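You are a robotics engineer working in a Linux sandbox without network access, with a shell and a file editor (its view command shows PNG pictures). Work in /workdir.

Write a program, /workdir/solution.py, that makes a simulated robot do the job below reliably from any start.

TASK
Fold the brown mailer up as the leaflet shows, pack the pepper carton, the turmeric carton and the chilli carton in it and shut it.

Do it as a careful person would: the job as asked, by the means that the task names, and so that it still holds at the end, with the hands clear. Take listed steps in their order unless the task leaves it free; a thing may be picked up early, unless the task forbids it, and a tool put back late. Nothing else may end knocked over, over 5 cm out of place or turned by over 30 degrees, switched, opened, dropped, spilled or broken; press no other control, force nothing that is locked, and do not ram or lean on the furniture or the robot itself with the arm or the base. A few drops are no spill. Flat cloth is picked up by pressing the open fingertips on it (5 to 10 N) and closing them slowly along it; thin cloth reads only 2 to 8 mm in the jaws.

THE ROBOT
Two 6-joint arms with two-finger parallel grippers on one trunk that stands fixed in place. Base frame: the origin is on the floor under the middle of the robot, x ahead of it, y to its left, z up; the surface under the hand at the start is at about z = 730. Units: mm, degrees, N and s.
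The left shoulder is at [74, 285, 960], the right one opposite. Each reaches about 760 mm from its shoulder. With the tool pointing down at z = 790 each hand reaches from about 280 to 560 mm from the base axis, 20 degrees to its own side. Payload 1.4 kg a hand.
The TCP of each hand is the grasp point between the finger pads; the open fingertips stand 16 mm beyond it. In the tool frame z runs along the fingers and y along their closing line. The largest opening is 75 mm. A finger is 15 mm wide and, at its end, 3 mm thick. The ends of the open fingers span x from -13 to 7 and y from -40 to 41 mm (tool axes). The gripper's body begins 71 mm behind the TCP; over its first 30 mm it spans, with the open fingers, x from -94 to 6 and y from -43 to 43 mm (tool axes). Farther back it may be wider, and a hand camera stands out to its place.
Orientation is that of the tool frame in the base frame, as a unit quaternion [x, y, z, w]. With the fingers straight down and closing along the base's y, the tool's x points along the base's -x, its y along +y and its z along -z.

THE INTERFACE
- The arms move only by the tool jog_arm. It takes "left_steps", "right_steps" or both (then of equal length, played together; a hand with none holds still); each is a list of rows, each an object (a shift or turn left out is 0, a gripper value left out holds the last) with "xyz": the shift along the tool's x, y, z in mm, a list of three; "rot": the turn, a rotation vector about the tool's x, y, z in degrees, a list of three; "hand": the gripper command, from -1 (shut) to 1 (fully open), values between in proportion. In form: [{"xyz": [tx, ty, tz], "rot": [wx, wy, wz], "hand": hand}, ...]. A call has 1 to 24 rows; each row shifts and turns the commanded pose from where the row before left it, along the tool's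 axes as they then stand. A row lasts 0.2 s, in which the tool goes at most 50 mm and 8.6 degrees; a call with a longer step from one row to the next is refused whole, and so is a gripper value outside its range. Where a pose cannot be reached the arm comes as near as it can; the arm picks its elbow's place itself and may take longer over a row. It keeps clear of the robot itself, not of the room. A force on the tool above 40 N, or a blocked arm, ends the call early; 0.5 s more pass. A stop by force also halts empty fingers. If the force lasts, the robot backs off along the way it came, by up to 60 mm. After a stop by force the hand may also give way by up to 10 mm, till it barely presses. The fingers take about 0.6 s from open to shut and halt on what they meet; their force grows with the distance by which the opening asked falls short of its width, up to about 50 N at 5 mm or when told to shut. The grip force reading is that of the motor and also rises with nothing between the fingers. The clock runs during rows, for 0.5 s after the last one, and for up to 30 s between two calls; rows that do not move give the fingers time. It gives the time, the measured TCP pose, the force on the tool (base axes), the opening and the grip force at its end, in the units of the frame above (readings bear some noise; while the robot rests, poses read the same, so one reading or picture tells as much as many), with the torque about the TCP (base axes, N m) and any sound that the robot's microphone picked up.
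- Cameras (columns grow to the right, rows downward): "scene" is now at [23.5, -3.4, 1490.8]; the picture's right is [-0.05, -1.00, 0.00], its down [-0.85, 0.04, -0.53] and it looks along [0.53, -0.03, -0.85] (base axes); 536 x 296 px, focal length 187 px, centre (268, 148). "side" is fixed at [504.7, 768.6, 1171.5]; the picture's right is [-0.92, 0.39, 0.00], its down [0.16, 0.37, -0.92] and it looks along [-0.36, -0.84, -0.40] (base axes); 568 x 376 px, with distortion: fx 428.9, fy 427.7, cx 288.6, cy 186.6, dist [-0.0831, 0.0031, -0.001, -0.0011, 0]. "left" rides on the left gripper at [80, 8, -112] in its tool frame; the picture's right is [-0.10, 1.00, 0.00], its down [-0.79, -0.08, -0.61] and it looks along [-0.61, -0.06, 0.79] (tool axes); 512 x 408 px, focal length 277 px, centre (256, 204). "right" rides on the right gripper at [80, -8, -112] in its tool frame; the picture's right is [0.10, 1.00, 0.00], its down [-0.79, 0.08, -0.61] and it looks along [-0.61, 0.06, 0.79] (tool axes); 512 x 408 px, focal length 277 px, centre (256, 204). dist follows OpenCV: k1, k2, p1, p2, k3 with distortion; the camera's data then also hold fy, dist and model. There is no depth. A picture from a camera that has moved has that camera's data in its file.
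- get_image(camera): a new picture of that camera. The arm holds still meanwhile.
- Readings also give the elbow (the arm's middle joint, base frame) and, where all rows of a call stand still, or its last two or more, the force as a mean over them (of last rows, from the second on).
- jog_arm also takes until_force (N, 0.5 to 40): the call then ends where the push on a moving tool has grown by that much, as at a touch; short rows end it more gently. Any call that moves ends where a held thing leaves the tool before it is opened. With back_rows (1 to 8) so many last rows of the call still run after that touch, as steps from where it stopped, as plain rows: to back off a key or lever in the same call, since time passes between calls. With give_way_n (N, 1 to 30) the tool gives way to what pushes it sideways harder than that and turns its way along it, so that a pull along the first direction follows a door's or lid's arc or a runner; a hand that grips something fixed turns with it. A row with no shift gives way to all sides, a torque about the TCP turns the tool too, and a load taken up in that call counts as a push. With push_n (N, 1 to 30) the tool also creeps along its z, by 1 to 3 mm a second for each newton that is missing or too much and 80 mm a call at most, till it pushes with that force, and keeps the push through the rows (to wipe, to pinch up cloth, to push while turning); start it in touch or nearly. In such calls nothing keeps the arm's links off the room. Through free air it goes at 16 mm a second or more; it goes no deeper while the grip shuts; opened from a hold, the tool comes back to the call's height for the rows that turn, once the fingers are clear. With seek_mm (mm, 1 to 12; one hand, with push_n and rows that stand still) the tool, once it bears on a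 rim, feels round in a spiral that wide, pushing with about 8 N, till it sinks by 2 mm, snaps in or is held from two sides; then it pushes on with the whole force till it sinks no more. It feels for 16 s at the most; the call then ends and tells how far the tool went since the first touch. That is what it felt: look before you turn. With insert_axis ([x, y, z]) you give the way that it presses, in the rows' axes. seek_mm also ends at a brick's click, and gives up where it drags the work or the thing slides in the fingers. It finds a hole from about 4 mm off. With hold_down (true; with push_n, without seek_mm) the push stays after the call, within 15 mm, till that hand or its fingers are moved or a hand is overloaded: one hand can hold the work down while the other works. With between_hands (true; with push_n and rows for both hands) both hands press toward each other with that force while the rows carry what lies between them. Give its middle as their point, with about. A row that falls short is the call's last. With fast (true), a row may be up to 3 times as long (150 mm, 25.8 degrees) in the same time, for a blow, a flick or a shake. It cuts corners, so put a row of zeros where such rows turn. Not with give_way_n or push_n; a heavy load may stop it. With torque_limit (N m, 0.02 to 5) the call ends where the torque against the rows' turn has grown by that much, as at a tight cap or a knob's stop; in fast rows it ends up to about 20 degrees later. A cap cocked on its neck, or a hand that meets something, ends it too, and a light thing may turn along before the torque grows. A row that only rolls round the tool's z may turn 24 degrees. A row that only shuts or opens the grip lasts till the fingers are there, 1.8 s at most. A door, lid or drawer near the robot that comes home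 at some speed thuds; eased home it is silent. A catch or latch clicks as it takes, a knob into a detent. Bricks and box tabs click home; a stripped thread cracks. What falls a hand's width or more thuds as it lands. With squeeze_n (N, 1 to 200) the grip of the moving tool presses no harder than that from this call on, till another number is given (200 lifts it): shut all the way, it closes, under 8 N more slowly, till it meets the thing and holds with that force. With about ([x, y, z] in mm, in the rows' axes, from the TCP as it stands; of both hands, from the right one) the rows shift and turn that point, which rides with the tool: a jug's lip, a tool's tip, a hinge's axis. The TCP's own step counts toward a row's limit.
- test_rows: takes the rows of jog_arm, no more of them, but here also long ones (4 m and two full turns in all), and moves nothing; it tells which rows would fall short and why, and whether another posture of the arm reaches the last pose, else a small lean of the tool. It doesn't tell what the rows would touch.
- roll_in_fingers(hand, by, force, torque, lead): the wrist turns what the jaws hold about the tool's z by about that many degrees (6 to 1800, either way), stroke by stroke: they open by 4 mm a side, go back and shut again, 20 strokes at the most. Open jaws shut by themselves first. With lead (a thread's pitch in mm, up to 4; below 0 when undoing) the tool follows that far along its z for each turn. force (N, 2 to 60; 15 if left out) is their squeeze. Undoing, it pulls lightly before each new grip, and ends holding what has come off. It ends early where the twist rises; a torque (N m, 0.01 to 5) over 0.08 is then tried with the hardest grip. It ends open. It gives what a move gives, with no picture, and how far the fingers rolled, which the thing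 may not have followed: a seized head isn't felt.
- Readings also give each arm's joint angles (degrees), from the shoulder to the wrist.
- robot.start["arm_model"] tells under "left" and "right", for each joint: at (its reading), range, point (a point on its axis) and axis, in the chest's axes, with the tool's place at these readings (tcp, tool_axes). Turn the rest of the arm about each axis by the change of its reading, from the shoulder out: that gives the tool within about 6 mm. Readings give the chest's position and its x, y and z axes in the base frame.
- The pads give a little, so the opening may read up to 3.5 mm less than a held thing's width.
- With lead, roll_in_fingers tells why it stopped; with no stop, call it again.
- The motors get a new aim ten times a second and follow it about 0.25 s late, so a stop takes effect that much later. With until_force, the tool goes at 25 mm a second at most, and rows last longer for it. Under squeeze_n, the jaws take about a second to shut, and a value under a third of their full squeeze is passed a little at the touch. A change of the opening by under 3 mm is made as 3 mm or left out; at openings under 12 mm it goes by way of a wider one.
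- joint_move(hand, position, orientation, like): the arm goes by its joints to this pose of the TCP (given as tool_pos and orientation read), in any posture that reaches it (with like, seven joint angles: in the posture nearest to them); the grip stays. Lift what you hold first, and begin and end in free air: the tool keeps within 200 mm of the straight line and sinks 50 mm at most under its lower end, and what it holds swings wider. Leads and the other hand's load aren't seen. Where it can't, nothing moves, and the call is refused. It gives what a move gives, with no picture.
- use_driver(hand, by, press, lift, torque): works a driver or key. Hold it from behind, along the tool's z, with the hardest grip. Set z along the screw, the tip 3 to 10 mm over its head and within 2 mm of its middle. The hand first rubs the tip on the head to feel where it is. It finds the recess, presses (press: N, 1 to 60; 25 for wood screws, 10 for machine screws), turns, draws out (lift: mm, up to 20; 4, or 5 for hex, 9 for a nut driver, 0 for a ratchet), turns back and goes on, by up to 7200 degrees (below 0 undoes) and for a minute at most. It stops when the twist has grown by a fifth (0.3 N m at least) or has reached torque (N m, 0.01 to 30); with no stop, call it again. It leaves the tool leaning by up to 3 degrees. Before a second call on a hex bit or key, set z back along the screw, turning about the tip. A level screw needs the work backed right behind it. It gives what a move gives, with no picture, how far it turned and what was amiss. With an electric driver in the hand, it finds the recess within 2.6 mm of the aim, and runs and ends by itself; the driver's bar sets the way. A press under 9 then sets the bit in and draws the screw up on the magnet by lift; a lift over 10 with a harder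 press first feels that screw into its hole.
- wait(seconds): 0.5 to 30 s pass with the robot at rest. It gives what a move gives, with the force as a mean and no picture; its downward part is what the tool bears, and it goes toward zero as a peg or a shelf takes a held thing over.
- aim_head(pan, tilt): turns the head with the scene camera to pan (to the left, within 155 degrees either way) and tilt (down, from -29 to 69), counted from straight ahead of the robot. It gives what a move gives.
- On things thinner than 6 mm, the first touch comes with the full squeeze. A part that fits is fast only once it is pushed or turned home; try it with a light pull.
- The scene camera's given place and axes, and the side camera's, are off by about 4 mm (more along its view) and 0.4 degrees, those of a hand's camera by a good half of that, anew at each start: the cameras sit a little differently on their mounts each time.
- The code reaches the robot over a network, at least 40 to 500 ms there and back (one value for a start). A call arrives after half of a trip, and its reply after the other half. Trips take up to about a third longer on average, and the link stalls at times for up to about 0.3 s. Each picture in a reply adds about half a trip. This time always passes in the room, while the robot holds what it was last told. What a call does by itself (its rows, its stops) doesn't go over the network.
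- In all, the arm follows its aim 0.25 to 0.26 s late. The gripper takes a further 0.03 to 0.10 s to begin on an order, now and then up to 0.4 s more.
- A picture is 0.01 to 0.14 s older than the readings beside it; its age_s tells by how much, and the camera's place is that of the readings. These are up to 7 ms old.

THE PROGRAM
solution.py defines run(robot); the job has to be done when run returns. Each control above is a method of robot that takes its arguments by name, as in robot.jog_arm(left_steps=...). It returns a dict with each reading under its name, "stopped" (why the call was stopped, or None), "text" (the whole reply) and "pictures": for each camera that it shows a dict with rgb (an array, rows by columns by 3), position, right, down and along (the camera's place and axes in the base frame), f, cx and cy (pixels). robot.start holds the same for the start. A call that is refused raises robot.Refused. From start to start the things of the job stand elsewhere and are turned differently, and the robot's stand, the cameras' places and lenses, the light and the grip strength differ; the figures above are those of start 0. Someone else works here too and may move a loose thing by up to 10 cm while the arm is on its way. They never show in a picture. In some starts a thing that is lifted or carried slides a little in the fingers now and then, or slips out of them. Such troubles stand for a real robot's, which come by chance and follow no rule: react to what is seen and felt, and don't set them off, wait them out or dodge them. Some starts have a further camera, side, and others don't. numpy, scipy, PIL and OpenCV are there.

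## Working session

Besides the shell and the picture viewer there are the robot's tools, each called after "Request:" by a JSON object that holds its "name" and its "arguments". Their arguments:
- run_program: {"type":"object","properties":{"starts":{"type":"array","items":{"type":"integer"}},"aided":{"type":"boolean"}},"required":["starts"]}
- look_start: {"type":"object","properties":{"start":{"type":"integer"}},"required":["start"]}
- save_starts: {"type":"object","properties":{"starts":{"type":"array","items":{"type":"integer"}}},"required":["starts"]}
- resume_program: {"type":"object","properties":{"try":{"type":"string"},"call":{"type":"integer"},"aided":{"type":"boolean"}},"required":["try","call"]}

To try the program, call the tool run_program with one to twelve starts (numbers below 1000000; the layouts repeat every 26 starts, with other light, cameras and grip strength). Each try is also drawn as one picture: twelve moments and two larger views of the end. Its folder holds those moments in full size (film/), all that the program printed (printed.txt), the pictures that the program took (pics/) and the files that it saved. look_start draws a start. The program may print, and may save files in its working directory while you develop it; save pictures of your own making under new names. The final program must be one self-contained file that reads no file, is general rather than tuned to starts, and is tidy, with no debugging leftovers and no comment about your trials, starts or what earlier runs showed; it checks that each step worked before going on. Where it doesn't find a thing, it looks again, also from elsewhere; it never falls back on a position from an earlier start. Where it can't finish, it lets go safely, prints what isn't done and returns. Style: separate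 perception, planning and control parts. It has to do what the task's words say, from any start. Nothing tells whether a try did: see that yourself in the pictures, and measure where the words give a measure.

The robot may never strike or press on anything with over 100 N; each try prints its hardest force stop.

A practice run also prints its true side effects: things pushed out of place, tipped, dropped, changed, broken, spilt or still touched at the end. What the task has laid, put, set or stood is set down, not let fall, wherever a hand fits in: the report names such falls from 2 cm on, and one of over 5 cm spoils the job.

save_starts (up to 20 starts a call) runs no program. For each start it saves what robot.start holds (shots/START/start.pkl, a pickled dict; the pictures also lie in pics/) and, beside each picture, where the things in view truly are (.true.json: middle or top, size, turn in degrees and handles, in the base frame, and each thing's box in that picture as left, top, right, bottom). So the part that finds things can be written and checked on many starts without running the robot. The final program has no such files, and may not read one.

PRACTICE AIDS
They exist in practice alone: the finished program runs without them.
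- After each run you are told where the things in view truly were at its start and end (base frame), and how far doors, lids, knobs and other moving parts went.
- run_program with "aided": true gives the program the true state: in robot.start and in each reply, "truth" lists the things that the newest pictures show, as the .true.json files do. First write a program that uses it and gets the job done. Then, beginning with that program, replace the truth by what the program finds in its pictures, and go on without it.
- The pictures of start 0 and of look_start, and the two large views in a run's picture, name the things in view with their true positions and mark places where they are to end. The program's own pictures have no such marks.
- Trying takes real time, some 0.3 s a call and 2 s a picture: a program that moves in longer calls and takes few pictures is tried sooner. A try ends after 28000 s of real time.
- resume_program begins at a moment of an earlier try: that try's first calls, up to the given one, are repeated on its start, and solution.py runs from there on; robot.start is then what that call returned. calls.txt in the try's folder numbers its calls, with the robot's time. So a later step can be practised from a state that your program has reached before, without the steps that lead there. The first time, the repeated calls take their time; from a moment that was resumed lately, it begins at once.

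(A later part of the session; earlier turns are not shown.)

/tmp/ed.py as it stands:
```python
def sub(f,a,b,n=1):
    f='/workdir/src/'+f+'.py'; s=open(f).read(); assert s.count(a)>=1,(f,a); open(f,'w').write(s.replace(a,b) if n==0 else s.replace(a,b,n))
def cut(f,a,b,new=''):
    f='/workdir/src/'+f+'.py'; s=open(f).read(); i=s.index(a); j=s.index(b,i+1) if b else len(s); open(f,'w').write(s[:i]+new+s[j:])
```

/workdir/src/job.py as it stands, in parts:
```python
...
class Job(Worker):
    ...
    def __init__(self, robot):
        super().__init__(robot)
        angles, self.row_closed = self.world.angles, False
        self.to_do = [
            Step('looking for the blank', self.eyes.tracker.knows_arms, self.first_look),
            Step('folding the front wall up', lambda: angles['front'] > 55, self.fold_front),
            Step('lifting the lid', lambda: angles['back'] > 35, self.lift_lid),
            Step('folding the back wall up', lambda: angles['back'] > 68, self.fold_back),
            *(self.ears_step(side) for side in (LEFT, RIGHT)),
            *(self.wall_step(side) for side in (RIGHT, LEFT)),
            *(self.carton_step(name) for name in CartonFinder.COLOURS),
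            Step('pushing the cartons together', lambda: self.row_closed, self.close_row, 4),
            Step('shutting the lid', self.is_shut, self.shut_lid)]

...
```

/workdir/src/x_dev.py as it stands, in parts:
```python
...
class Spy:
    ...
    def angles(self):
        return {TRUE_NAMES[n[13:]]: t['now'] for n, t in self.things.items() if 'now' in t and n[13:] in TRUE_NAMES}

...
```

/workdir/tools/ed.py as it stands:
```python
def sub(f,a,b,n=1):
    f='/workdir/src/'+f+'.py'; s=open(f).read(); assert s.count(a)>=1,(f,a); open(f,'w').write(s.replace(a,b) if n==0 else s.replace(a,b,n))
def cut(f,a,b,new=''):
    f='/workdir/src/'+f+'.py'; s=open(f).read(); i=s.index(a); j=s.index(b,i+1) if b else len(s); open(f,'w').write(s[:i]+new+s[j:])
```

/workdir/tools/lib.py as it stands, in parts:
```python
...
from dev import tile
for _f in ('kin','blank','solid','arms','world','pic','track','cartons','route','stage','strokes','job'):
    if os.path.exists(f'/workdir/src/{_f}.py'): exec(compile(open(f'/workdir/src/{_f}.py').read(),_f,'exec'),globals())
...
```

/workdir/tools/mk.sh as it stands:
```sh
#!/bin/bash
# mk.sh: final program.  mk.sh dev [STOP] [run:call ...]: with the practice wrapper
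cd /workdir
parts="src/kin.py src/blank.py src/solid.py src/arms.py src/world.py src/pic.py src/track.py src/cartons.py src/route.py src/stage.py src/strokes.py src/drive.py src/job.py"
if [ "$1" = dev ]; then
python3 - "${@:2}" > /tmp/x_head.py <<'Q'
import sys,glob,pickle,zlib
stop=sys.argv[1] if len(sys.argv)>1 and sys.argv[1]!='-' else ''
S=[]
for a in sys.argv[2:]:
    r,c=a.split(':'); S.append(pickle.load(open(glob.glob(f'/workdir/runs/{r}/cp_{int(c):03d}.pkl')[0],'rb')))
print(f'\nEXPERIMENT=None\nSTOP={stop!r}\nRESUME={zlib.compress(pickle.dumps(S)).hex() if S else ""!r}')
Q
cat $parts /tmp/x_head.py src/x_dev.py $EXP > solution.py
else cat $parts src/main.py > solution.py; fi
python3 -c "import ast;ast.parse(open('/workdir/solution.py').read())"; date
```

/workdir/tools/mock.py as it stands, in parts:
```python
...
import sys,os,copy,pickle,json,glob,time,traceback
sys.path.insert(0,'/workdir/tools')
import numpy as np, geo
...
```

```bash
cd /workdir; sed -i "s/'strokes','job'/'strokes','drive','job'/" tools/lib.py; python3 - <<'E'
import sys; sys.path.insert(0,'/workdir/tools')
from ed import *
sub('job',"        angles, self.row_closed = self.world.angles, False\n","        world, self.row_closed = self.world, False\n")
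sub('job',"lambda: angles['front'] > 55","lambda: world.angles['front'] > 55")
sub('job',"lambda: angles['back'] > 35","lambda: world.angles['back'] > 35")
sub('job',"lambda: angles['back'] > 68","lambda: world.angles['back'] > 68")
E
tools/mk.sh dev; (START=0,3,9 timeout 400 python3 tools/mock.py > /tmp/m1.txt 2>&1 &  START=5,16,23 timeout 400 python3 tools/mock.py > /tmp/m2.txt 2>&1; wait); grep -v "^==" /tmp/m1.txt /tmp/m2.txt | cut -c1-200 | tail -60
```

```text
/tmp/m1.txt:######## start 0
/tmp/m1.txt: 133s work/fold_front.0    !!rfloor=-3
/tmp/m1.txt: 317s work/fold_ear.1    !!lm=2j3
/tmp/m1.txt: 321s go_to_view/reach    !!lm=1j3
/tmp/m1.txt: 365s work/fold_ear.1    !!rm=2j3
/tmp/m1.txt: 369s go_to_view/reach    !!rm=1j3
/tmp/m1.txt: 638s fold_wing/reach    !!lm=3j6
/tmp/m1.txt: 668s fold_tuck/release_lid    !!rm=2j3
/tmp/m1.txt:ALL DONE 683.400000000006
/tmp/m1.txt:cpu 30
/tmp/m1.txt:######## start 3
/tmp/m1.txt: 199s work/fold_ear.1    !!lm=4j3
/tmp/m1.txt: 203s go_to_view/reach    !!lm=2j3
/tmp/m1.txt: 247s work/fold_ear.1    !!rm=4j3
/tmp/m1.txt: 250s go_to_view/reach    !!rm=2j3
/tmp/m1.txt:ALL DONE 560.2999999999928
/tmp/m1.txt:cpu 23
/tmp/m1.txt:######## start 9
/tmp/m1.txt: 462s pack/reach        !!rm=3j4
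/tmp/m1.txt:ALL DONE 578.599999999995
/tmp/m1.txt:cpu 22
/tmp/m2.txt:######## start 5
/tmp/m2.txt:   3s survey/reach      !!lm=4j4
/tmp/m2.txt:ALL DONE 588.2999999999956
/tmp/m2.txt:cpu 21
/tmp/m2.txt:######## start 16
/tmp/m2.txt: 196s work/fold_ear.1    !!lm=4j3
/tmp/m2.txt: 199s go_to_view/reach    !!lm=2j3
/tmp/m2.txt: 243s work/fold_ear.1    !!rm=4j3
/tmp/m2.txt: 247s go_to_view/reach    !!rm=2j3
/tmp/m2.txt:ALL DONE 552.6999999999916
/tmp/m2.txt:cpu 23
/tmp/m2.txt:######## start 23
/tmp/m2.txt: 199s work/fold_ear.1    !!lm=4j3
/tmp/m2.txt: 203s go_to_view/reach    !!lm=2j3
/tmp/m2.txt: 247s work/fold_ear.1    !!rm=4j3
/tmp/m2.txt: 251s go_to_view/reach    !!rm=2j3
/tmp/m2.txt:ALL DONE 580.8999999999953
/tmp/m2.txt:cpu 23
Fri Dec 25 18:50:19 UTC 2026
```

```bash
cd /workdir; tools/mk.sh; cp solution.py old/solution_062.py; rm -rf old/src_062; cp -r src old/src_062; grep -c "truth\|pickle\|open(" solution.py; sed -n 1,26p solution.py; tail -14 solution.py
```

```text
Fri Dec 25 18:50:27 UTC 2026
0
"""Folds a flat mailer blank into a box, packs three cartons in it and shuts its lid.

Perception fits a model of the creased card to the pictures, and learns from them where the soft arms truly are.
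Planning lays the fingers' ways out on that model. Control plays them, looks whether each step worked, and tries again if not.
Lengths are in mm, angles in degrees, forces in N. In the mailer's frame, u points right, v to the lid and z up.
"""
from collections import namedtuple
from contextlib import suppress
from copy import copy
from dataclasses import dataclass, field, replace
from functools import partial
from itertools import product

import cv2
import numpy as np
from scipy.spatial import cKDTree
from scipy.spatial.transform import Rotation as Rot

# ----------------------------------------------------------------------------------------------------------------------
# Models: geometry, the blank, the arms and the world
# ----------------------------------------------------------------------------------------------------------------------

X, Y, Z = np.eye(3)


def unit(v):
        self.stroke(LEFT, [tuck(118, self.TUCK_GRIP)])
        self.release_lid(RIGHT, slope)
        self.holder = None
        self.reach({RIGHT: self.stager.at_rest(RIGHT)})


def run(robot):
    job = Job(robot)
    try:
        job.work()
    except Exception as failure:
        print(f'Stopped: {failure}.')
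        print(f"Not done: {', '.join(step.what for step in job.to_do)}.")
        job.give_up()
```

Request:
{"name": "run_program", "arguments": {"starts": [1001,1002,1003,1004,1005,1006,1007,1008,1009,1010,1011,1012], "aided": false}}

```text
start 1001: the program ran to its end; ended at 665 s after 325 calls; force stops 0; side effects: none; picture: runs/062_start1001/film.png
truly, at the start (base frame, mm): brown mailer middle [401.0, -66.0, 741.0], turned -45.0 degrees; pepper carton middle [216.0, 7.0, 748.0], turned -156.0 degrees; brown mailer inside top [404.0, -63.0, 742.0], turned -45.0 degrees; turmeric carton middle [617.0, -248.0, 748.0], turned 51.0 degrees; chilli carton middle [595.0, -140.0, 748.0], turned 114.0 degrees; brown mailer left inner wall middle [282.0, 53.0, 741.0], turned to -0.0 degrees (shut 90.0, open 0.0); brown mailer left wall top middle [302.0, 33.0, 741.0], turned to -0.0 degrees (shut 90.0, open 0.0); brown mailer left outer wall middle [322.0, 13.0, 741.0], turned to 0.0 degrees (shut 90.0, open 0.0); brown mailer left front ear middle [278.0, -43.0, 741.0], turned to -0.0 degrees (shut 90.0, open 0.0); brown mailer left back ear middle [378.0, 57.0, 741.0], turned to 0.0 degrees (shut 90.0, open 0.0); brown mailer front wall middle [350.0, -116.0, 741.0], turned to 0.0 degrees (shut 90.0, open 0.0); brown mailer right front ear middle [424.0, -188.0, 741.0], turned to -0.0 degrees (shut 90.0, open 0.0); brown mailer left lid wing middle [434.0, 104.0, 741.0], turned to 0.0 degrees (shut 90.0, open 0.0); brown mailer back wall middle [452.0, -15.0, 741.0], turned to -0.0 degrees (shut 90.0, open 0.0); sample parcel work board middle [449.0, -18.0, 735.0], turned -45.0 degrees; brown mailer right outer wall middle [480.0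, -145.0, 741.0], turned to 0.0 degrees (shut 90.0, open 0.0)
truly, at the end (base frame, mm): brown mailer middle [384.0, -21.0, 741.0], turned -92.0 degrees; pepper carton middle [389.0, 19.0, 750.0], turned -95.0 degrees; brown mailer inside top [388.0, -21.0, 742.0], turned -92.0 degrees; turmeric carton middle [397.0, -22.0, 750.0], turned 85.0 degrees; chilli carton middle [392.0, -62.0, 750.0], turned 85.0 degrees; brown mailer right wall top middle [380.0, -105.0, 793.0], turned to 88.9 degrees (shut 90.0, open 0.0); brown mailer left wall top middle [388.0, 62.0, 793.0], turned to 91.9 degrees (shut 90.0, open 0.0); brown mailer right lid wing middle [379.0, -94.0, 775.0], turned to 103.3 degrees (shut 90.0, open 0.0); brown mailer right front ear middle [354.0, -104.0, 766.0], turned to 89.4 degrees (shut 90.0, open 0.0); brown mailer right inner wall middle [380.0, -102.0, 768.0], turned to 90.3 degrees (shut 90.0, open 0.0); brown mailer left front ear middle [361.0, 63.0, 766.0], turned to 89.4 degrees (shut 90.0, open 0.0); brown mailer right outer wall middle [380.0, -107.0, 767.0], turned to 89.5 degrees (shut 90.0, open 0.0); brown mailer left lid wing middle [386.0, 55.0, 774.0], turned to 92.6 degrees (shut 90.0, open 0.0); brown mailer lid middle [384.0, -21.0, 793.0], turned to 88.0 degrees (shut 90.0, open 0.0); brown mailer left outer wall middle [388.0, 65.0, 767.0], turned to 89.5 degrees (shut 90.0, open 0.0); brown mailer left inner wall middle [387.0, 60.0, 768.0], turned to 87.3 degrees (shut 90.0, open 0.0)
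truly, parts that move: brown mailer left inner wall turns from 90 (shut) to 0 (open) degrees: -0 at the start, -0 to 105.3 on the way, 87.3 at the end; brown mailer left wall top turns from 90 (shut) to 0 (open) degrees: -0 at the start, -0.9 to 100.6 on the way, 91.9 at the end; brown mailer left outer wall turns from 90 (shut) to 0 (open) degrees: 0 at the start, -0.1 to 90.5 on the way, 89.5 at the end; brown mailer left front ear turns from 90 (shut) to 0 (open) degrees: -0 at the start, -8.1 to 172 on the way, 89.4 at the end; brown mailer left back ear turns from 90 (shut) to 0 (open) degrees: 0 at the start, -42.9 to 169.9 on the way, 89.4 at the end; brown mailer front wall turns from 90 (shut) to 0 (open) degrees: 0 at the start, 0 to 147.6 on the way, 89 at the end; brown mailer right front ear turns from 90 (shut) to 0 (open) degrees: -0 at the start, -18.9 to 172 on the way, 89.4 at the end; brown mailer left lid wing turns from 90 (shut) to 0 (open) degrees: 0 at the start, -6.2 to 172 on the way, 92.6 at the end

start 1002: the program ran to its end; ended at 687 s after 325 calls; force stops 0; side effects: none; picture: runs/062_start1002/film.png
truly, at the start (base frame, mm): brown mailer middle [432.0, -94.0, 741.0], turned -18.0 degrees; pepper carton middle [230.0, 196.0, 748.0], turned 140.0 degrees; brown mailer inside top [433.0, -90.0, 742.0], turned -18.0 degrees; turmeric carton middle [706.0, -233.0, 748.0], turned 90.0 degrees; chilli carton middle [591.0, -336.0, 748.0], turned 142.0 degrees; brown mailer left inner wall middle [272.0, -43.0, 741.0], turned to -0.0 degrees (shut 90.0, open 0.0); brown mailer left back ear middle [355.0, 4.0, 741.0], turned to 0.0 degrees (shut 90.0, open 0.0); brown mailer left wall top middle [298.0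, -51.0, 741.0], turned to -0.0 degrees (shut 90.0, open 0.0); brown mailer left lid wing middle [383.0, 72.0, 741.0], turned to 0.0 degrees (shut 90.0, open 0.0); brown mailer left outer wall middle [325.0, -60.0, 741.0], turned to 0.0 degrees (shut 90.0, open 0.0); brown mailer left front ear middle [312.0, -130.0, 741.0], turned to -0.0 degrees (shut 90.0, open 0.0); brown mailer front wall middle [410.0, -162.0, 741.0], turned to 0.0 degrees (shut 90.0, open 0.0); sample parcel work board middle [438.0, -10.0, 735.0], turned -45.0 degrees; brown mailer back wall middle [454.0, -25.0, 741.0], turned to -0.0 degrees (shut 90.0, open 0.0); brown mailer lid middle [475.0, 42.0, 741.0], turned to -0.0 degrees (shut 90.0, open 0.0); brown mailer right front ear middle [509.0, -192.0, 741.0], turned to -0.0 degrees (shut 90.0, open 0.0)
truly, at the end (base frame, mm): brown mailer middle [374.0, -28.0, 741.0], turned -92.0 degrees; pepper carton middle [385.0, 17.0, 750.0], turned 84.0 degrees; brown mailer inside top [378.0, -28.0, 742.0], turned -92.0 degrees; turmeric carton middle [385.0, -23.0, 750.0], turned 84.0 degrees; chilli carton middle [384.0, -64.0, 750.0], turned 84.0 degrees; brown mailer right wall top middle [371.0, -112.0, 793.0], turned to 89.5 degrees (shut 90.0, open 0.0); brown mailer left wall top middle [378.0, 56.0, 793.0], turned to 91.6 degrees (shut 90.0, open 0.0); brown mailer right front ear middle [344.0, -110.0, 766.0], turned to 89.4 degrees (shut 90.0, open 0.0); brown mailer right lid wing middle [371.0, -101.0, 772.0], turned to 103.3 degrees (shut 90.0, open 0.0); brown mailer left front ear middle [351.0, 57.0, 766.0], turned to 89.4 degrees (shut 90.0, open 0.0); brown mailer right inner wall middle [371.0, -109.0, 768.0], turned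 to 89.7 degrees (shut 90.0, open 0.0); brown mailer right outer wall middle [371.0, -114.0, 767.0], turned to 89.5 degrees (shut 90.0, open 0.0); brown mailer left lid wing middle [377.0, 48.0, 772.0], turned to 93.8 degrees (shut 90.0, open 0.0); brown mailer left outer wall middle [378.0, 58.0, 767.0], turned to 89.5 degrees (shut 90.0, open 0.0); brown mailer left inner wall middle [378.0, 53.0, 768.0], turned to 87.6 degrees (shut 90.0, open 0.0); brown mailer lid middle [374.0, -28.0, 791.0], turned to 91.2 degrees (shut 90.0, open 0.0)
truly, parts that move: brown mailer left inner wall turns from 90 (shut) to 0 (open) degrees: -0 at the start, -0 to 108.7 on the way, 87.6 at the end; brown mailer left back ear turns from 90 (shut) to 0 (open) degrees: 0 at the start, -39.8 to 170.9 on the way, 89.4 at the end; brown mailer left wall top turns from 90 (shut) to 0 (open) degrees: -0 at the start, -1 to 102.5 on the way, 91.6 at the end; brown mailer left lid wing turns from 90 (shut) to 0 (open) degrees: 0 at the start, -8.7 to 172 on the way, 93.8 at the end; brown mailer left outer wall turns from 90 (shut) to 0 (open) degrees: 0 at the start, -0.1 to 90.5 on the way, 89.5 at the end; brown mailer left front ear turns from 90 (shut) to 0 (open) degrees: -0 at the start, -9.8 to 172 on the way, 89.4 at the end; brown mailer front wall turns from 90 (shut) to 0 (open) degrees: 0 at the start, 0 to 148.5 on the way, 89 at the end; brown mailer back wall turns from 90 (shut) to 0 (open) degrees: -0 at the start, -0.1 to 155.9 on the way, 91.5 at the end

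start 1003: the program ran to its end; ended at 752 s after 346 calls; force stops 0; side effects: none; picture: runs/062_start1003/film.png
truly, at the start (base frame, mm): brown mailer middle [366.0, -30.0, 741.0], turned -45.0 degrees; pepper carton middle [209.0, 223.0, 748.0], turned 76.0 degrees; brown mailer inside top [368.0, -28.0, 742.0], turned -45.0 degrees; turmeric carton middle [601.0, -270.0, 748.0], turned 161.0 degrees; chilli carton middle [641.0, -203.0, 748.0], turned -148.0 degrees; brown mailer left back ear middle [342.0, 92.0, 741.0], turned to 0.0 degrees (shut 90.0, open 0.0); brown mailer left wall top middle [266.0, 69.0, 741.0], turned to -0.0 degrees (shut 90.0, open 0.0); brown mailer left inner wall middle [247.0, 88.0, 741.0], turned to -0.0 degrees (shut 90.0, open 0.0); brown mailer left outer wall middle [286.0, 49.0, 741.0], turned to 0.0 degrees (shut 90.0, open 0.0); brown mailer left lid wing middle [399.0, 139.0, 741.0], turned to 0.0 degrees (shut 90.0, open 0.0); brown mailer right front ear middle [389.0, -153.0, 741.0], turned to -0.0 degrees (shut 90.0, open 0.0); brown mailer back wall middle [417.0, 21.0, 741.0], turned to -0.0 degrees (shut 90.0, open 0.0); brown mailer left front ear middle [243.0, -7.0, 741.0], turned to -0.0 degrees (shut 90.0, open 0.0); sample parcel work board middle [414.0, 18.0, 735.0], turned -45.0 degrees; brown mailer lid middle [467.0, 71.0, 741.0], turned to -0.0 degrees (shut 90.0, open 0.0); brown mailer front wall middle [315.0, -81.0, 741.0], turned to 0.0 degrees (shut 90.0, open 0.0)
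truly, at the end (base frame, mm): brown mailer middle [383.0, -23.0, 741.0], turned -93.0 degrees; pepper carton middle [396.0, 16.0, 750.0], turned 85.0 degrees; brown mailer inside top [387.0, -24.0, 742.0], turned -93.0 degrees; turmeric carton middle [394.0, -23.0, 750.0], turned 85.0 degrees; chilli carton middle [387.0, -62.0, 750.0], turned 85.0 degrees; brown mailer right wall top middle [379.0, -107.0, 793.0], turned to 88.4 degrees (shut 90.0, open 0.0); brown mailer left wall top middle [387.0, 60.0, 793.0], turned to 90.0 degrees (shut 90.0, open 0.0); brown mailer right front ear middle [353.0, -106.0, 766.0], turned to 89.4 degrees (shut 90.0, open 0.0); brown mailer right lid wing middle [379.0, -96.0, 774.0], turned to 103.3 degrees (shut 90.0, open 0.0); brown mailer left front ear middle [360.0, 61.0, 766.0], turned to 89.4 degrees (shut 90.0, open 0.0); brown mailer left lid wing middle [386.0, 52.0, 774.0], turned to 95.5 degrees (shut 90.0, open 0.0); brown mailer right inner wall middle [379.0, -104.0, 768.0], turned to 90.8 degrees (shut 90.0, open 0.0); brown mailer right outer wall middle [379.0, -109.0, 767.0], turned to 89.5 degrees (shut 90.0, open 0.0); brown mailer left inner wall middle [387.0, 57.0, 768.0], turned to 89.2 degrees (shut 90.0, open 0.0); brown mailer left outer wall middle [387.0, 63.0, 767.0], turned to 89.5 degrees (shut 90.0, open 0.0); brown mailer lid middle [383.0, -23.0, 792.0], turned to 89.2 degrees (shut 90.0, open 0.0)
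truly, parts that move: brown mailer left back ear turns from 90 (shut) to 0 (open) degrees: 0 at the start, -40 to 172 on the way, 89.4 at the end; brown mailer left wall top turns from 90 (shut) to 0 (open) degrees: -0 at the start, -1.1 to 100.6 on the way, 90 at the end; brown mailer left inner wall turns from 90 (shut) to 0 (open) degrees: -0 at the start, -0 to 109.4 on the way, 89.2 at the end; brown mailer left outer wall turns from 90 (shut) to 0 (open) degrees: 0 at the start, -0.1 to 90.5 on the way, 89.5 at the end; brown mailer left lid wing turns from 90 (shut) to 0 (open) degrees: 0 at the start, -9.5 to 172 on the way, 95.5 at the end; brown mailer right front ear turns from 90 (shut) to 0 (open) degrees: -0 at the start, -18.3 to 172 on the way, 89.4 at the end; brown mailer back wall turns from 90 (shut) to 0 (open) degrees: -0 at the start, -0 to 155.9 on the way, 91.5 at the end; brown mailer left front ear turns from 90 (shut) to 0 (open) degrees: -0 at the start, -7.6 to 172 on the way, 89.4 at the end

start 1004: the program ran to its end; ended at 601 s after 310 calls; force stops 0; side effects: none; picture: runs/062_start1004/film.png
truly, at the start (base frame, mm): brown mailer middle [401.0, 5.0, 741.0], turned -45.0 degrees; pepper carton middle [243.0, 271.0, 748.0], turned 150.0 degrees; brown mailer inside top [404.0, 8.0, 742.0], turned -45.0 degrees; turmeric carton middle [604.0, -281.0, 748.0], turned -44.0 degrees; chilli carton middle [632.0, -91.0, 748.0], turned -102.0 degrees; brown mailer right front ear middle [424.0, -118.0, 741.0], turned to -0.0 degrees (shut 90.0, open 0.0); brown mailer left wall top middle [302.0, 104.0, 741.0], turned to -0.0 degrees (shut 90.0, open 0.0); brown mailer left outer wall middle [322.0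, 84.0, 741.0], turned to 0.0 degrees (shut 90.0, open 0.0); brown mailer left inner wall middle [282.0, 124.0, 741.0], turned to -0.0 degrees (shut 90.0, open 0.0); brown mailer front wall middle [350.0, -46.0, 741.0], turned to 0.0 degrees (shut 90.0, open 0.0); brown mailer left back ear middle [378.0, 127.0, 741.0], turned to 0.0 degrees (shut 90.0, open 0.0); brown mailer left front ear middle [278.0, 28.0, 741.0], turned to -0.0 degrees (shut 90.0, open 0.0); brown mailer right outer wall middle [480.0, -74.0, 741.0], turned to 0.0 degrees (shut 90.0, open 0.0); brown mailer right wall top middle [500.0, -94.0, 741.0], turned to -0.0 degrees (shut 90.0, open 0.0); brown mailer left lid wing middle [434.0, 175.0, 741.0], turned to 0.0 degrees (shut 90.0, open 0.0); brown mailer right inner wall middle [520.0, -114.0, 741.0], turned to -0.0 degrees (shut 90.0, open 0.0)
truly, at the end (base frame, mm): brown mailer middle [399.0, 4.0, 741.0], turned -93.0 degrees; pepper carton middle [407.0, 45.0, 750.0], turned 88.0 degrees; brown mailer inside top [403.0, 4.0, 742.0], turned -93.0 degrees; turmeric carton middle [406.0, 5.0, 750.0], turned -92.0 degrees; chilli carton middle [405.0, -37.0, 750.0], turned -92.0 degrees; brown mailer right wall top middle [394.0, -79.0, 793.0], turned to 90.9 degrees (shut 90.0, open 0.0); brown mailer left wall top middle [404.0, 88.0, 793.0], turned to 91.9 degrees (shut 90.0, open 0.0); brown mailer right front ear middle [368.0, -78.0, 766.0], turned to 89.4 degrees (shut 90.0, open 0.0); brown mailer right lid wing middle [394.0, -68.0, 774.0], turned to 103.3 degrees (shut 90.0, open 0.0); brown mailer left front ear middle [377.0, 89.0, 766.0], turned to 89.4 degrees (shut 90.0, open 0.0); brown mailer left lid wing middle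 [402.0, 81.0, 773.0], turned to 92.7 degrees (shut 90.0, open 0.0); brown mailer right inner wall middle [395.0, -76.0, 768.0], turned to 88.3 degrees (shut 90.0, open 0.0); brown mailer right outer wall middle [394.0, -81.0, 767.0], turned to 89.5 degrees (shut 90.0, open 0.0); brown mailer left outer wall middle [404.0, 90.0, 767.0], turned to 89.5 degrees (shut 90.0, open 0.0); brown mailer left inner wall middle [403.0, 85.0, 768.0], turned to 87.3 degrees (shut 90.0, open 0.0); brown mailer lid middle [399.0, 5.0, 792.0], turned to 89.6 degrees (shut 90.0, open 0.0)
truly, parts that move: brown mailer right front ear turns from 90 (shut) to 0 (open) degrees: -0 at the start, -17.3 to 172 on the way, 89.4 at the end; brown mailer left wall top turns from 90 (shut) to 0 (open) degrees: -0 at the start, -0.9 to 101.9 on the way, 91.9 at the end; brown mailer left outer wall turns from 90 (shut) to 0 (open) degrees: 0 at the start, -0.1 to 90.5 on the way, 89.5 at the end; brown mailer left inner wall turns from 90 (shut) to 0 (open) degrees: -0 at the start, -0 to 109.6 on the way, 87.3 at the end; brown mailer front wall turns from 90 (shut) to 0 (open) degrees: 0 at the start, 0 to 147 on the way, 89 at the end; brown mailer left back ear turns from 90 (shut) to 0 (open) degrees: 0 at the start, -42.5 to 172 on the way, 89.4 at the end; brown mailer left front ear turns from 90 (shut) to 0 (open) degrees: -0 at the start, -6.9 to 172 on the way, 89.4 at the end; brown mailer right outer wall turns from 90 (shut) to 0 (open) degrees: 0 at the start, 0 to 90.5 on the way, 89.5 at the end

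start 1005: the program ran to its end; ended at 600 s after 333 calls; force stops 0; side effects: none; picture: runs/062_start1005/film.png
truly, at the start (base frame, mm): brown mailer middle [348.0, -14.0, 741.0], turned -45.0 degrees; pepper carton middle [234.0, 255.0, 748.0], turned 75.0 degrees; brown mailer inside top [351.0, -11.0, 742.0], turned -45.0 degrees; turmeric carton middle [630.0, -144.0, 748.0], turned 52.0 degrees; chilli carton middle [526.0, -233.0, 748.0], turned 124.0 degrees; brown mailer left back ear middle [324.0, 109.0, 741.0], turned to 0.0 degrees (shut 90.0, open 0.0); brown mailer left lid wing middle [381.0, 156.0, 741.0], turned to 0.0 degrees (shut 90.0, open 0.0); brown mailer left wall top middle [248.0, 85.0, 741.0], turned to -0.0 degrees (shut 90.0, open 0.0); brown mailer left outer wall middle [268.0, 65.0, 741.0], turned to 0.0 degrees (shut 90.0, open 0.0); brown mailer left inner wall middle [229.0, 104.0, 741.0], turned to -0.0 degrees (shut 90.0, open 0.0); sample parcel work board middle [365.0, 63.0, 735.0], turned -45.0 degrees; brown mailer back wall middle [399.0, 38.0, 741.0], turned to -0.0 degrees (shut 90.0, open 0.0); brown mailer lid middle [449.0, 88.0, 741.0], turned to -0.0 degrees (shut 90.0, open 0.0); brown mailer left front ear middle [225.0, 9.0, 741.0], turned to -0.0 degrees (shut 90.0, open 0.0); brown mailer right front ear middle [372.0, -136.0, 741.0], turned to -0.0 degrees (shut 90.0, open 0.0); brown mailer tuck flap middle [496.0, 136.0, 741.0], turned to -0.0 degrees (shut 90.0, open 0.0)
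truly, at the end (base frame, mm): brown mailer middle [376.0, -24.0, 741.0], turned -93.0 degrees; pepper carton middle [388.0, 17.0, 750.0], turned 83.0 degrees; brown mailer inside top [380.0, -24.0, 742.0], turned -93.0 degrees; turmeric carton middle [384.0, -23.0, 750.0], turned 83.0 degrees; chilli carton middle [379.0, -63.0, 750.0], turned 83.0 degrees; brown mailer right wall top middle [372.0, -108.0, 793.0], turned to 84.9 degrees (shut 90.0, open 0.0); brown mailer left wall top middle [380.0, 60.0, 793.0], turned to 88.5 degrees (shut 90.0, open 0.0); brown mailer right front ear middle [345.0, -106.0, 766.0], turned to 89.4 degrees (shut 90.0, open 0.0); brown mailer right lid wing middle [372.0, -97.0, 774.0], turned to 103.3 degrees (shut 90.0, open 0.0); brown mailer left front ear middle [353.0, 61.0, 766.0], turned to 89.4 degrees (shut 90.0, open 0.0); brown mailer left lid wing middle [378.0, 53.0, 773.0], turned to 92.0 degrees (shut 90.0, open 0.0); brown mailer right inner wall middle [372.0, -105.0, 768.0], turned to 94.3 degrees (shut 90.0, open 0.0); brown mailer right outer wall middle [372.0, -110.0, 767.0], turned to 89.5 degrees (shut 90.0, open 0.0); brown mailer left inner wall middle [379.0, 57.0, 768.0], turned to 90.7 degrees (shut 90.0, open 0.0); brown mailer left outer wall middle [380.0, 62.0, 767.0], turned to 89.5 degrees (shut 90.0, open 0.0); brown mailer lid middle [376.0, -24.0, 792.0], turned to 89.4 degrees (shut 90.0, open 0.0)
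truly, parts that move: brown mailer left back ear turns from 90 (shut) to 0 (open) degrees: 0 at the start, -43.8 to 172 on the way, 89.4 at the end; brown mailer left lid wing turns from 90 (shut) to 0 (open) degrees: 0 at the start, -7.4 to 172 on the way, 92 at the end; brown mailer left wall top turns from 90 (shut) to 0 (open) degrees: -0 at the start, -1.1 to 100.6 on the way, 88.5 at the end; brown mailer left outer wall turns from 90 (shut) to 0 (open) degrees: 0 at the start, -0.1 to 90.5 on the way, 89.5 at the end; brown mailer left inner wall turns from 90 (shut) to 0 (open) degrees: -0 at the start, -0 to 113.9 on the way, 90.7 at the end; brown mailer back wall turns from 90 (shut) to 0 (open) degrees: -0 at the start, -0 to 156.9 on the way, 91.5 at the end; brown mailer lid turns from 90 (shut) to 0 (open) degrees: -0 at the start, -17 to 89.4 on the way, 89.4 at the end; brown mailer left front ear turns from 90 (shut) to 0 (open) degrees: -0 at the start, -10.6 to 172 on the way, 89.4 at the end

start 1006: the program ran to its end; ended at 700 s after 336 calls; force stops 0; side effects: none; picture: runs/062_start1006/film.png
truly, at the start (base frame, mm): brown mailer middle [499.0, -104.0, 741.0], turned -47.0 degrees; pepper carton middle [331.0, 228.0, 748.0], turned -5.0 degrees; brown mailer inside top [502.0, -101.0, 742.0], turned -47.0 degrees; turmeric carton middle [676.0, -260.0, 748.0], turned -31.0 degrees; chilli carton middle [768.0, -223.0, 748.0], turned 61.0 degrees; brown mailer left inner wall middle [385.0, 20.0, 741.0], turned to -0.0 degrees (shut 90.0, open 0.0); brown mailer left wall top middle [404.0, 0.0, 741.0], turned to -0.0 degrees (shut 90.0, open 0.0); brown mailer left front ear middle [377.0, -75.0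, 741.0], turned to -0.0 degrees (shut 90.0, open 0.0); brown mailer left outer wall middle [423.0, -21.0, 741.0], turned to 0.0 degrees (shut 90.0, open 0.0); brown mailer left back ear middle [480.0, 20.0, 741.0], turned to 0.0 degrees (shut 90.0, open 0.0); sample parcel work board middle [487.0, 8.0, 735.0], turned -45.0 degrees; brown mailer front wall middle [446.0, -152.0, 741.0], turned to 0.0 degrees (shut 90.0, open 0.0); brown mailer left lid wing middle [539.0, 65.0, 741.0], turned to 0.0 degrees (shut 90.0, open 0.0); brown mailer back wall middle [552.0, -55.0, 741.0], turned to -0.0 degrees (shut 90.0, open 0.0); brown mailer right front ear middle [517.0, -227.0, 741.0], turned to -0.0 degrees (shut 90.0, open 0.0); brown mailer lid middle [604.0, -7.0, 741.0], turned to -0.0 degrees (shut 90.0, open 0.0)
truly, at the end (base frame, mm): brown mailer middle [403.0, 1.0, 741.0], turned -92.0 degrees; pepper carton middle [414.0, 38.0, 750.0], turned -94.0 degrees; brown mailer inside top [407.0, 1.0, 742.0], turned -92.0 degrees; turmeric carton middle [413.0, -1.0, 750.0], turned -94.0 degrees; chilli carton middle [412.0, -40.0, 750.0], turned 86.0 degrees; brown mailer right wall top middle [400.0, -83.0, 793.0], turned to 86.5 degrees (shut 90.0, open 0.0); brown mailer left wall top middle [406.0, 84.0, 793.0], turned to 90.8 degrees (shut 90.0, open 0.0); brown mailer right front ear middle [373.0, -82.0, 766.0], turned to 89.4 degrees (shut 90.0, open 0.0); brown mailer left front ear middle [379.0, 85.0, 766.0], turned to 89.4 degrees (shut 90.0, open 0.0); brown mailer right lid wing middle [400.0, -72.0, 772.0], turned to 103.3 degrees (shut 90.0, open 0.0); brown mailer left lid wing middle [405.0, 77.0, 772.0], turned to 93.8 degrees (shut 90.0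, open 0.0); brown mailer right inner wall middle [400.0, -80.0, 768.0], turned to 92.7 degrees (shut 90.0, open 0.0); brown mailer right outer wall middle [400.0, -85.0, 767.0], turned to 89.5 degrees (shut 90.0, open 0.0); brown mailer left inner wall middle [405.0, 82.0, 768.0], turned to 88.4 degrees (shut 90.0, open 0.0); brown mailer left outer wall middle [406.0, 87.0, 767.0], turned to 89.5 degrees (shut 90.0, open 0.0); brown mailer lid middle [402.0, 1.0, 791.0], turned to 91.2 degrees (shut 90.0, open 0.0)
truly, parts that move: brown mailer left inner wall turns from 90 (shut) to 0 (open) degrees: -0 at the start, -0 to 107.2 on the way, 88.4 at the end; brown mailer left wall top turns from 90 (shut) to 0 (open) degrees: -0 at the start, -1 to 100.7 on the way, 90.8 at the end; brown mailer left front ear turns from 90 (shut) to 0 (open) degrees: -0 at the start, -0 to 172 on the way, 89.4 at the end; brown mailer left outer wall turns from 90 (shut) to 0 (open) degrees: 0 at the start, -0.1 to 90.5 on the way, 89.5 at the end; brown mailer left back ear turns from 90 (shut) to 0 (open) degrees: 0 at the start, -40.5 to 172 on the way, 89.4 at the end; brown mailer front wall turns from 90 (shut) to 0 (open) degrees: 0 at the start, 0 to 144.2 on the way, 89 at the end; brown mailer left lid wing turns from 90 (shut) to 0 (open) degrees: 0 at the start, -13.1 to 172 on the way, 93.8 at the end; brown mailer back wall turns from 90 (shut) to 0 (open) degrees: -0 at the start, -0.1 to 156.1 on the way, 91.5 at the end

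start 1007: the program ran to its end; ended at 667 s after 356 calls; force stops 0; side effects: none; picture: runs/062_start1007/film.png
truly, at the start (base frame, mm): brown mailer middle [401.0, -66.0, 741.0], turned -45.0 degrees; pepper carton middle [339.0, 158.0, 748.0], turned 103.0 degrees; brown mailer inside top [404.0, -63.0, 742.0], turned -45.0 degrees; turmeric carton middle [580.0, -308.0, 748.0], turned 59.0 degrees; chilli carton middle [676.0, -245.0, 748.0], turned -128.0 degrees; brown mailer left inner wall middle [282.0, 53.0, 741.0], turned to -0.0 degrees (shut 90.0, open 0.0); brown mailer left wall top middle [302.0, 33.0, 741.0], turned to -0.0 degrees (shut 90.0, open 0.0); brown mailer left outer wall middle [322.0, 13.0, 741.0], turned to 0.0 degrees (shut 90.0, open 0.0); brown mailer left front ear middle [278.0, -43.0, 741.0], turned to -0.0 degrees (shut 90.0, open 0.0); brown mailer right front ear middle [424.0, -188.0, 741.0], turned to -0.0 degrees (shut 90.0, open 0.0); brown mailer left back ear middle [378.0, 57.0, 741.0], turned to 0.0 degrees (shut 90.0, open 0.0); brown mailer front wall middle [350.0, -116.0, 741.0], turned to 0.0 degrees (shut 90.0, open 0.0); brown mailer right outer wall middle [480.0, -145.0, 741.0], turned to 0.0 degrees (shut 90.0, open 0.0); brown mailer right wall top middle [500.0, -165.0, 741.0], turned to -0.0 degrees (shut 90.0, open 0.0); brown mailer right inner wall middle [520.0, -185.0, 741.0], turned to -0.0 degrees (shut 90.0, open 0.0); brown mailer left lid wing middle [434.0, 104.0, 741.0], turned to 0.0 degrees (shut 90.0, open 0.0)
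truly, at the end (base frame, mm): brown mailer middle [370.0, -19.0, 741.0], turned -91.0 degrees; pepper carton middle [382.0, 27.0, 750.0], turned 87.0 degrees; brown mailer inside top [374.0, -19.0, 742.0], turned -91.0 degrees; turmeric carton middle [381.0, -12.0, 750.0], turned 86.0 degrees; chilli carton middle [377.0, -51.0, 750.0], turned -93.0 degrees; brown mailer right wall top middle [368.0, -103.0, 793.0], turned to 88.9 degrees (shut 90.0, open 0.0); brown mailer left wall top middle [372.0, 65.0, 793.0], turned to 90.2 degrees (shut 90.0, open 0.0); brown mailer right front ear middle [341.0, -102.0, 766.0], turned to 89.4 degrees (shut 90.0, open 0.0); brown mailer left front ear middle [346.0, 65.0, 766.0], turned to 89.4 degrees (shut 90.0, open 0.0); brown mailer right lid wing middle [368.0, -92.0, 772.0], turned to 103.3 degrees (shut 90.0, open 0.0); brown mailer left lid wing middle [372.0, 58.0, 772.0], turned to 92.4 degrees (shut 90.0, open 0.0); brown mailer right inner wall middle [368.0, -100.0, 768.0], turned to 90.3 degrees (shut 90.0, open 0.0); brown mailer right outer wall middle [368.0, -105.0, 767.0], turned to 89.5 degrees (shut 90.0, open 0.0); brown mailer left inner wall middle [372.0, 62.0, 768.0], turned to 89.0 degrees (shut 90.0, open 0.0); brown mailer left outer wall middle [372.0, 67.0, 767.0], turned to 89.5 degrees (shut 90.0, open 0.0); brown mailer lid middle [370.0, -19.0, 791.0], turned to 91.2 degrees (shut 90.0, open 0.0)
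truly, parts that move: brown mailer left inner wall turns from 90 (shut) to 0 (open) degrees: -0 at the start, -0 to 111.9 on the way, 89 at the end; brown mailer left wall top turns from 90 (shut) to 0 (open) degrees: -0 at the start, -1.1 to 101.3 on the way, 90.2 at the end; brown mailer left outer wall turns from 90 (shut) to 0 (open) degrees: 0 at the start, -0.2 to 90.5 on the way, 89.5 at the end; brown mailer left front ear turns from 90 (shut) to 0 (open) degrees: -0 at the start, -7.6 to 172 on the way, 89.4 at the end; brown mailer right front ear turns from 90 (shut) to 0 (open) degrees: -0 at the start, -19 to 172 on the way, 89.4 at the end; brown mailer left back ear turns from 90 (shut) to 0 (open) degrees: 0 at the start, -37.9 to 172 on the way, 89.4 at the end; brown mailer front wall turns from 90 (shut) to 0 (open) degrees: 0 at the start, 0 to 147.6 on the way, 89 at the end; brown mailer right outer wall turns from 90 (shut) to 0 (open) degrees: 0 at the start, 0 to 90.5 on the way, 89.5 at the end

start 1008: the program ran to its end; ended at 556 s after 305 calls; force stops 0; side effects: none; picture: runs/062_start1008/film.png
truly, at the start (base frame, mm): brown mailer middle [453.0, 17.0, 741.0], turned -45.0 degrees; pepper carton middle [248.0, 286.0, 748.0], turned -170.0 degrees; brown mailer inside top [456.0, 20.0, 742.0], turned -45.0 degrees; turmeric carton middle [707.0, -219.0, 748.0], turned -176.0 degrees; chilli carton middle [738.0, -125.0, 748.0], turned -68.0 degrees; brown mailer left inner wall middle [334.0, 136.0, 741.0], turned to -0.0 degrees (shut 90.0, open 0.0); brown mailer left wall top middle [354.0, 116.0, 741.0], turned to -0.0 degrees (shut 90.0, open 0.0); brown mailer left outer wall middle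 [374.0, 96.0, 741.0], turned to 0.0 degrees (shut 90.0, open 0.0); brown mailer left back ear middle [430.0, 140.0, 741.0], turned to 0.0 degrees (shut 90.0, open 0.0); brown mailer left lid wing middle [486.0, 187.0, 741.0], turned to 0.0 degrees (shut 90.0, open 0.0); brown mailer left front ear middle [330.0, 40.0, 741.0], turned to -0.0 degrees (shut 90.0, open 0.0); brown mailer back wall middle [504.0, 68.0, 741.0], turned to -0.0 degrees (shut 90.0, open 0.0); sample parcel work board middle [501.0, 65.0, 735.0], turned -45.0 degrees; brown mailer front wall middle [402.0, -33.0, 741.0], turned to 0.0 degrees (shut 90.0, open 0.0); brown mailer lid middle [554.0, 118.0, 741.0], turned to -0.0 degrees (shut 90.0, open 0.0); brown mailer right front ear middle [476.0, -105.0, 741.0], turned to -0.0 degrees (shut 90.0, open 0.0)
truly, at the end (base frame, mm): brown mailer middle [403.0, 35.0, 741.0], turned -92.0 degrees; pepper carton middle [416.0, 76.0, 750.0], turned 86.0 degrees; brown mailer inside top [407.0, 35.0, 742.0], turned -92.0 degrees; turmeric carton middle [416.0, 35.0, 750.0], turned 86.0 degrees; chilli carton middle [412.0, -5.0, 750.0], turned -94.0 degrees; brown mailer right wall top middle [400.0, -48.0, 793.0], turned to 91.3 degrees (shut 90.0, open 0.0); brown mailer left wall top middle [406.0, 119.0, 793.0], turned to 90.8 degrees (shut 90.0, open 0.0); brown mailer right front ear middle [373.0, -47.0, 766.0], turned to 89.4 degrees (shut 90.0, open 0.0); brown mailer right lid wing middle [400.0, -38.0, 774.0], turned to 103.3 degrees (shut 90.0, open 0.0); brown mailer left front ear middle [379.0, 120.0, 766.0], turned to 89.4 degrees (shut 90.0, open 0.0); brown mailer left lid wing middle [404.0, 112.0, 773.0], turned to 93.2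 degrees (shut 90.0, open 0.0); brown mailer right inner wall middle [400.0, -46.0, 768.0], turned to 87.9 degrees (shut 90.0, open 0.0); brown mailer right outer wall middle [400.0, -51.0, 767.0], turned to 89.5 degrees (shut 90.0, open 0.0); brown mailer left outer wall middle [406.0, 121.0, 767.0], turned to 89.5 degrees (shut 90.0, open 0.0); brown mailer left inner wall middle [405.0, 116.0, 768.0], turned to 88.4 degrees (shut 90.0, open 0.0); brown mailer lid middle [403.0, 35.0, 792.0], turned to 89.2 degrees (shut 90.0, open 0.0)
truly, parts that move: brown mailer left inner wall turns from 90 (shut) to 0 (open) degrees: -0 at the start, -0 to 109.9 on the way, 88.4 at the end; brown mailer left wall top turns from 90 (shut) to 0 (open) degrees: -0 at the start, -0.8 to 100.5 on the way, 90.8 at the end; brown mailer left outer wall turns from 90 (shut) to 0 (open) degrees: 0 at the start, -0.1 to 90.5 on the way, 89.5 at the end; brown mailer left back ear turns from 90 (shut) to 0 (open) degrees: 0 at the start, -42.5 to 172 on the way, 89.4 at the end; brown mailer left lid wing turns from 90 (shut) to 0 (open) degrees: 0 at the start, -6.5 to 172 on the way, 93.2 at the end; brown mailer left front ear turns from 90 (shut) to 0 (open) degrees: -0 at the start, -4.2 to 172 on the way, 89.4 at the end; brown mailer back wall turns from 90 (shut) to 0 (open) degrees: -0 at the start, -0 to 156.8 on the way, 91.5 at the end; brown mailer front wall turns from 90 (shut) to 0 (open) degrees: 0 at the start, 0 to 146.3 on the way, 89 at the end

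start 1009: the program ran to its end; ended at 588 s after 335 calls; force stops 0; side effects: none; picture: runs/062_start1009/film.png
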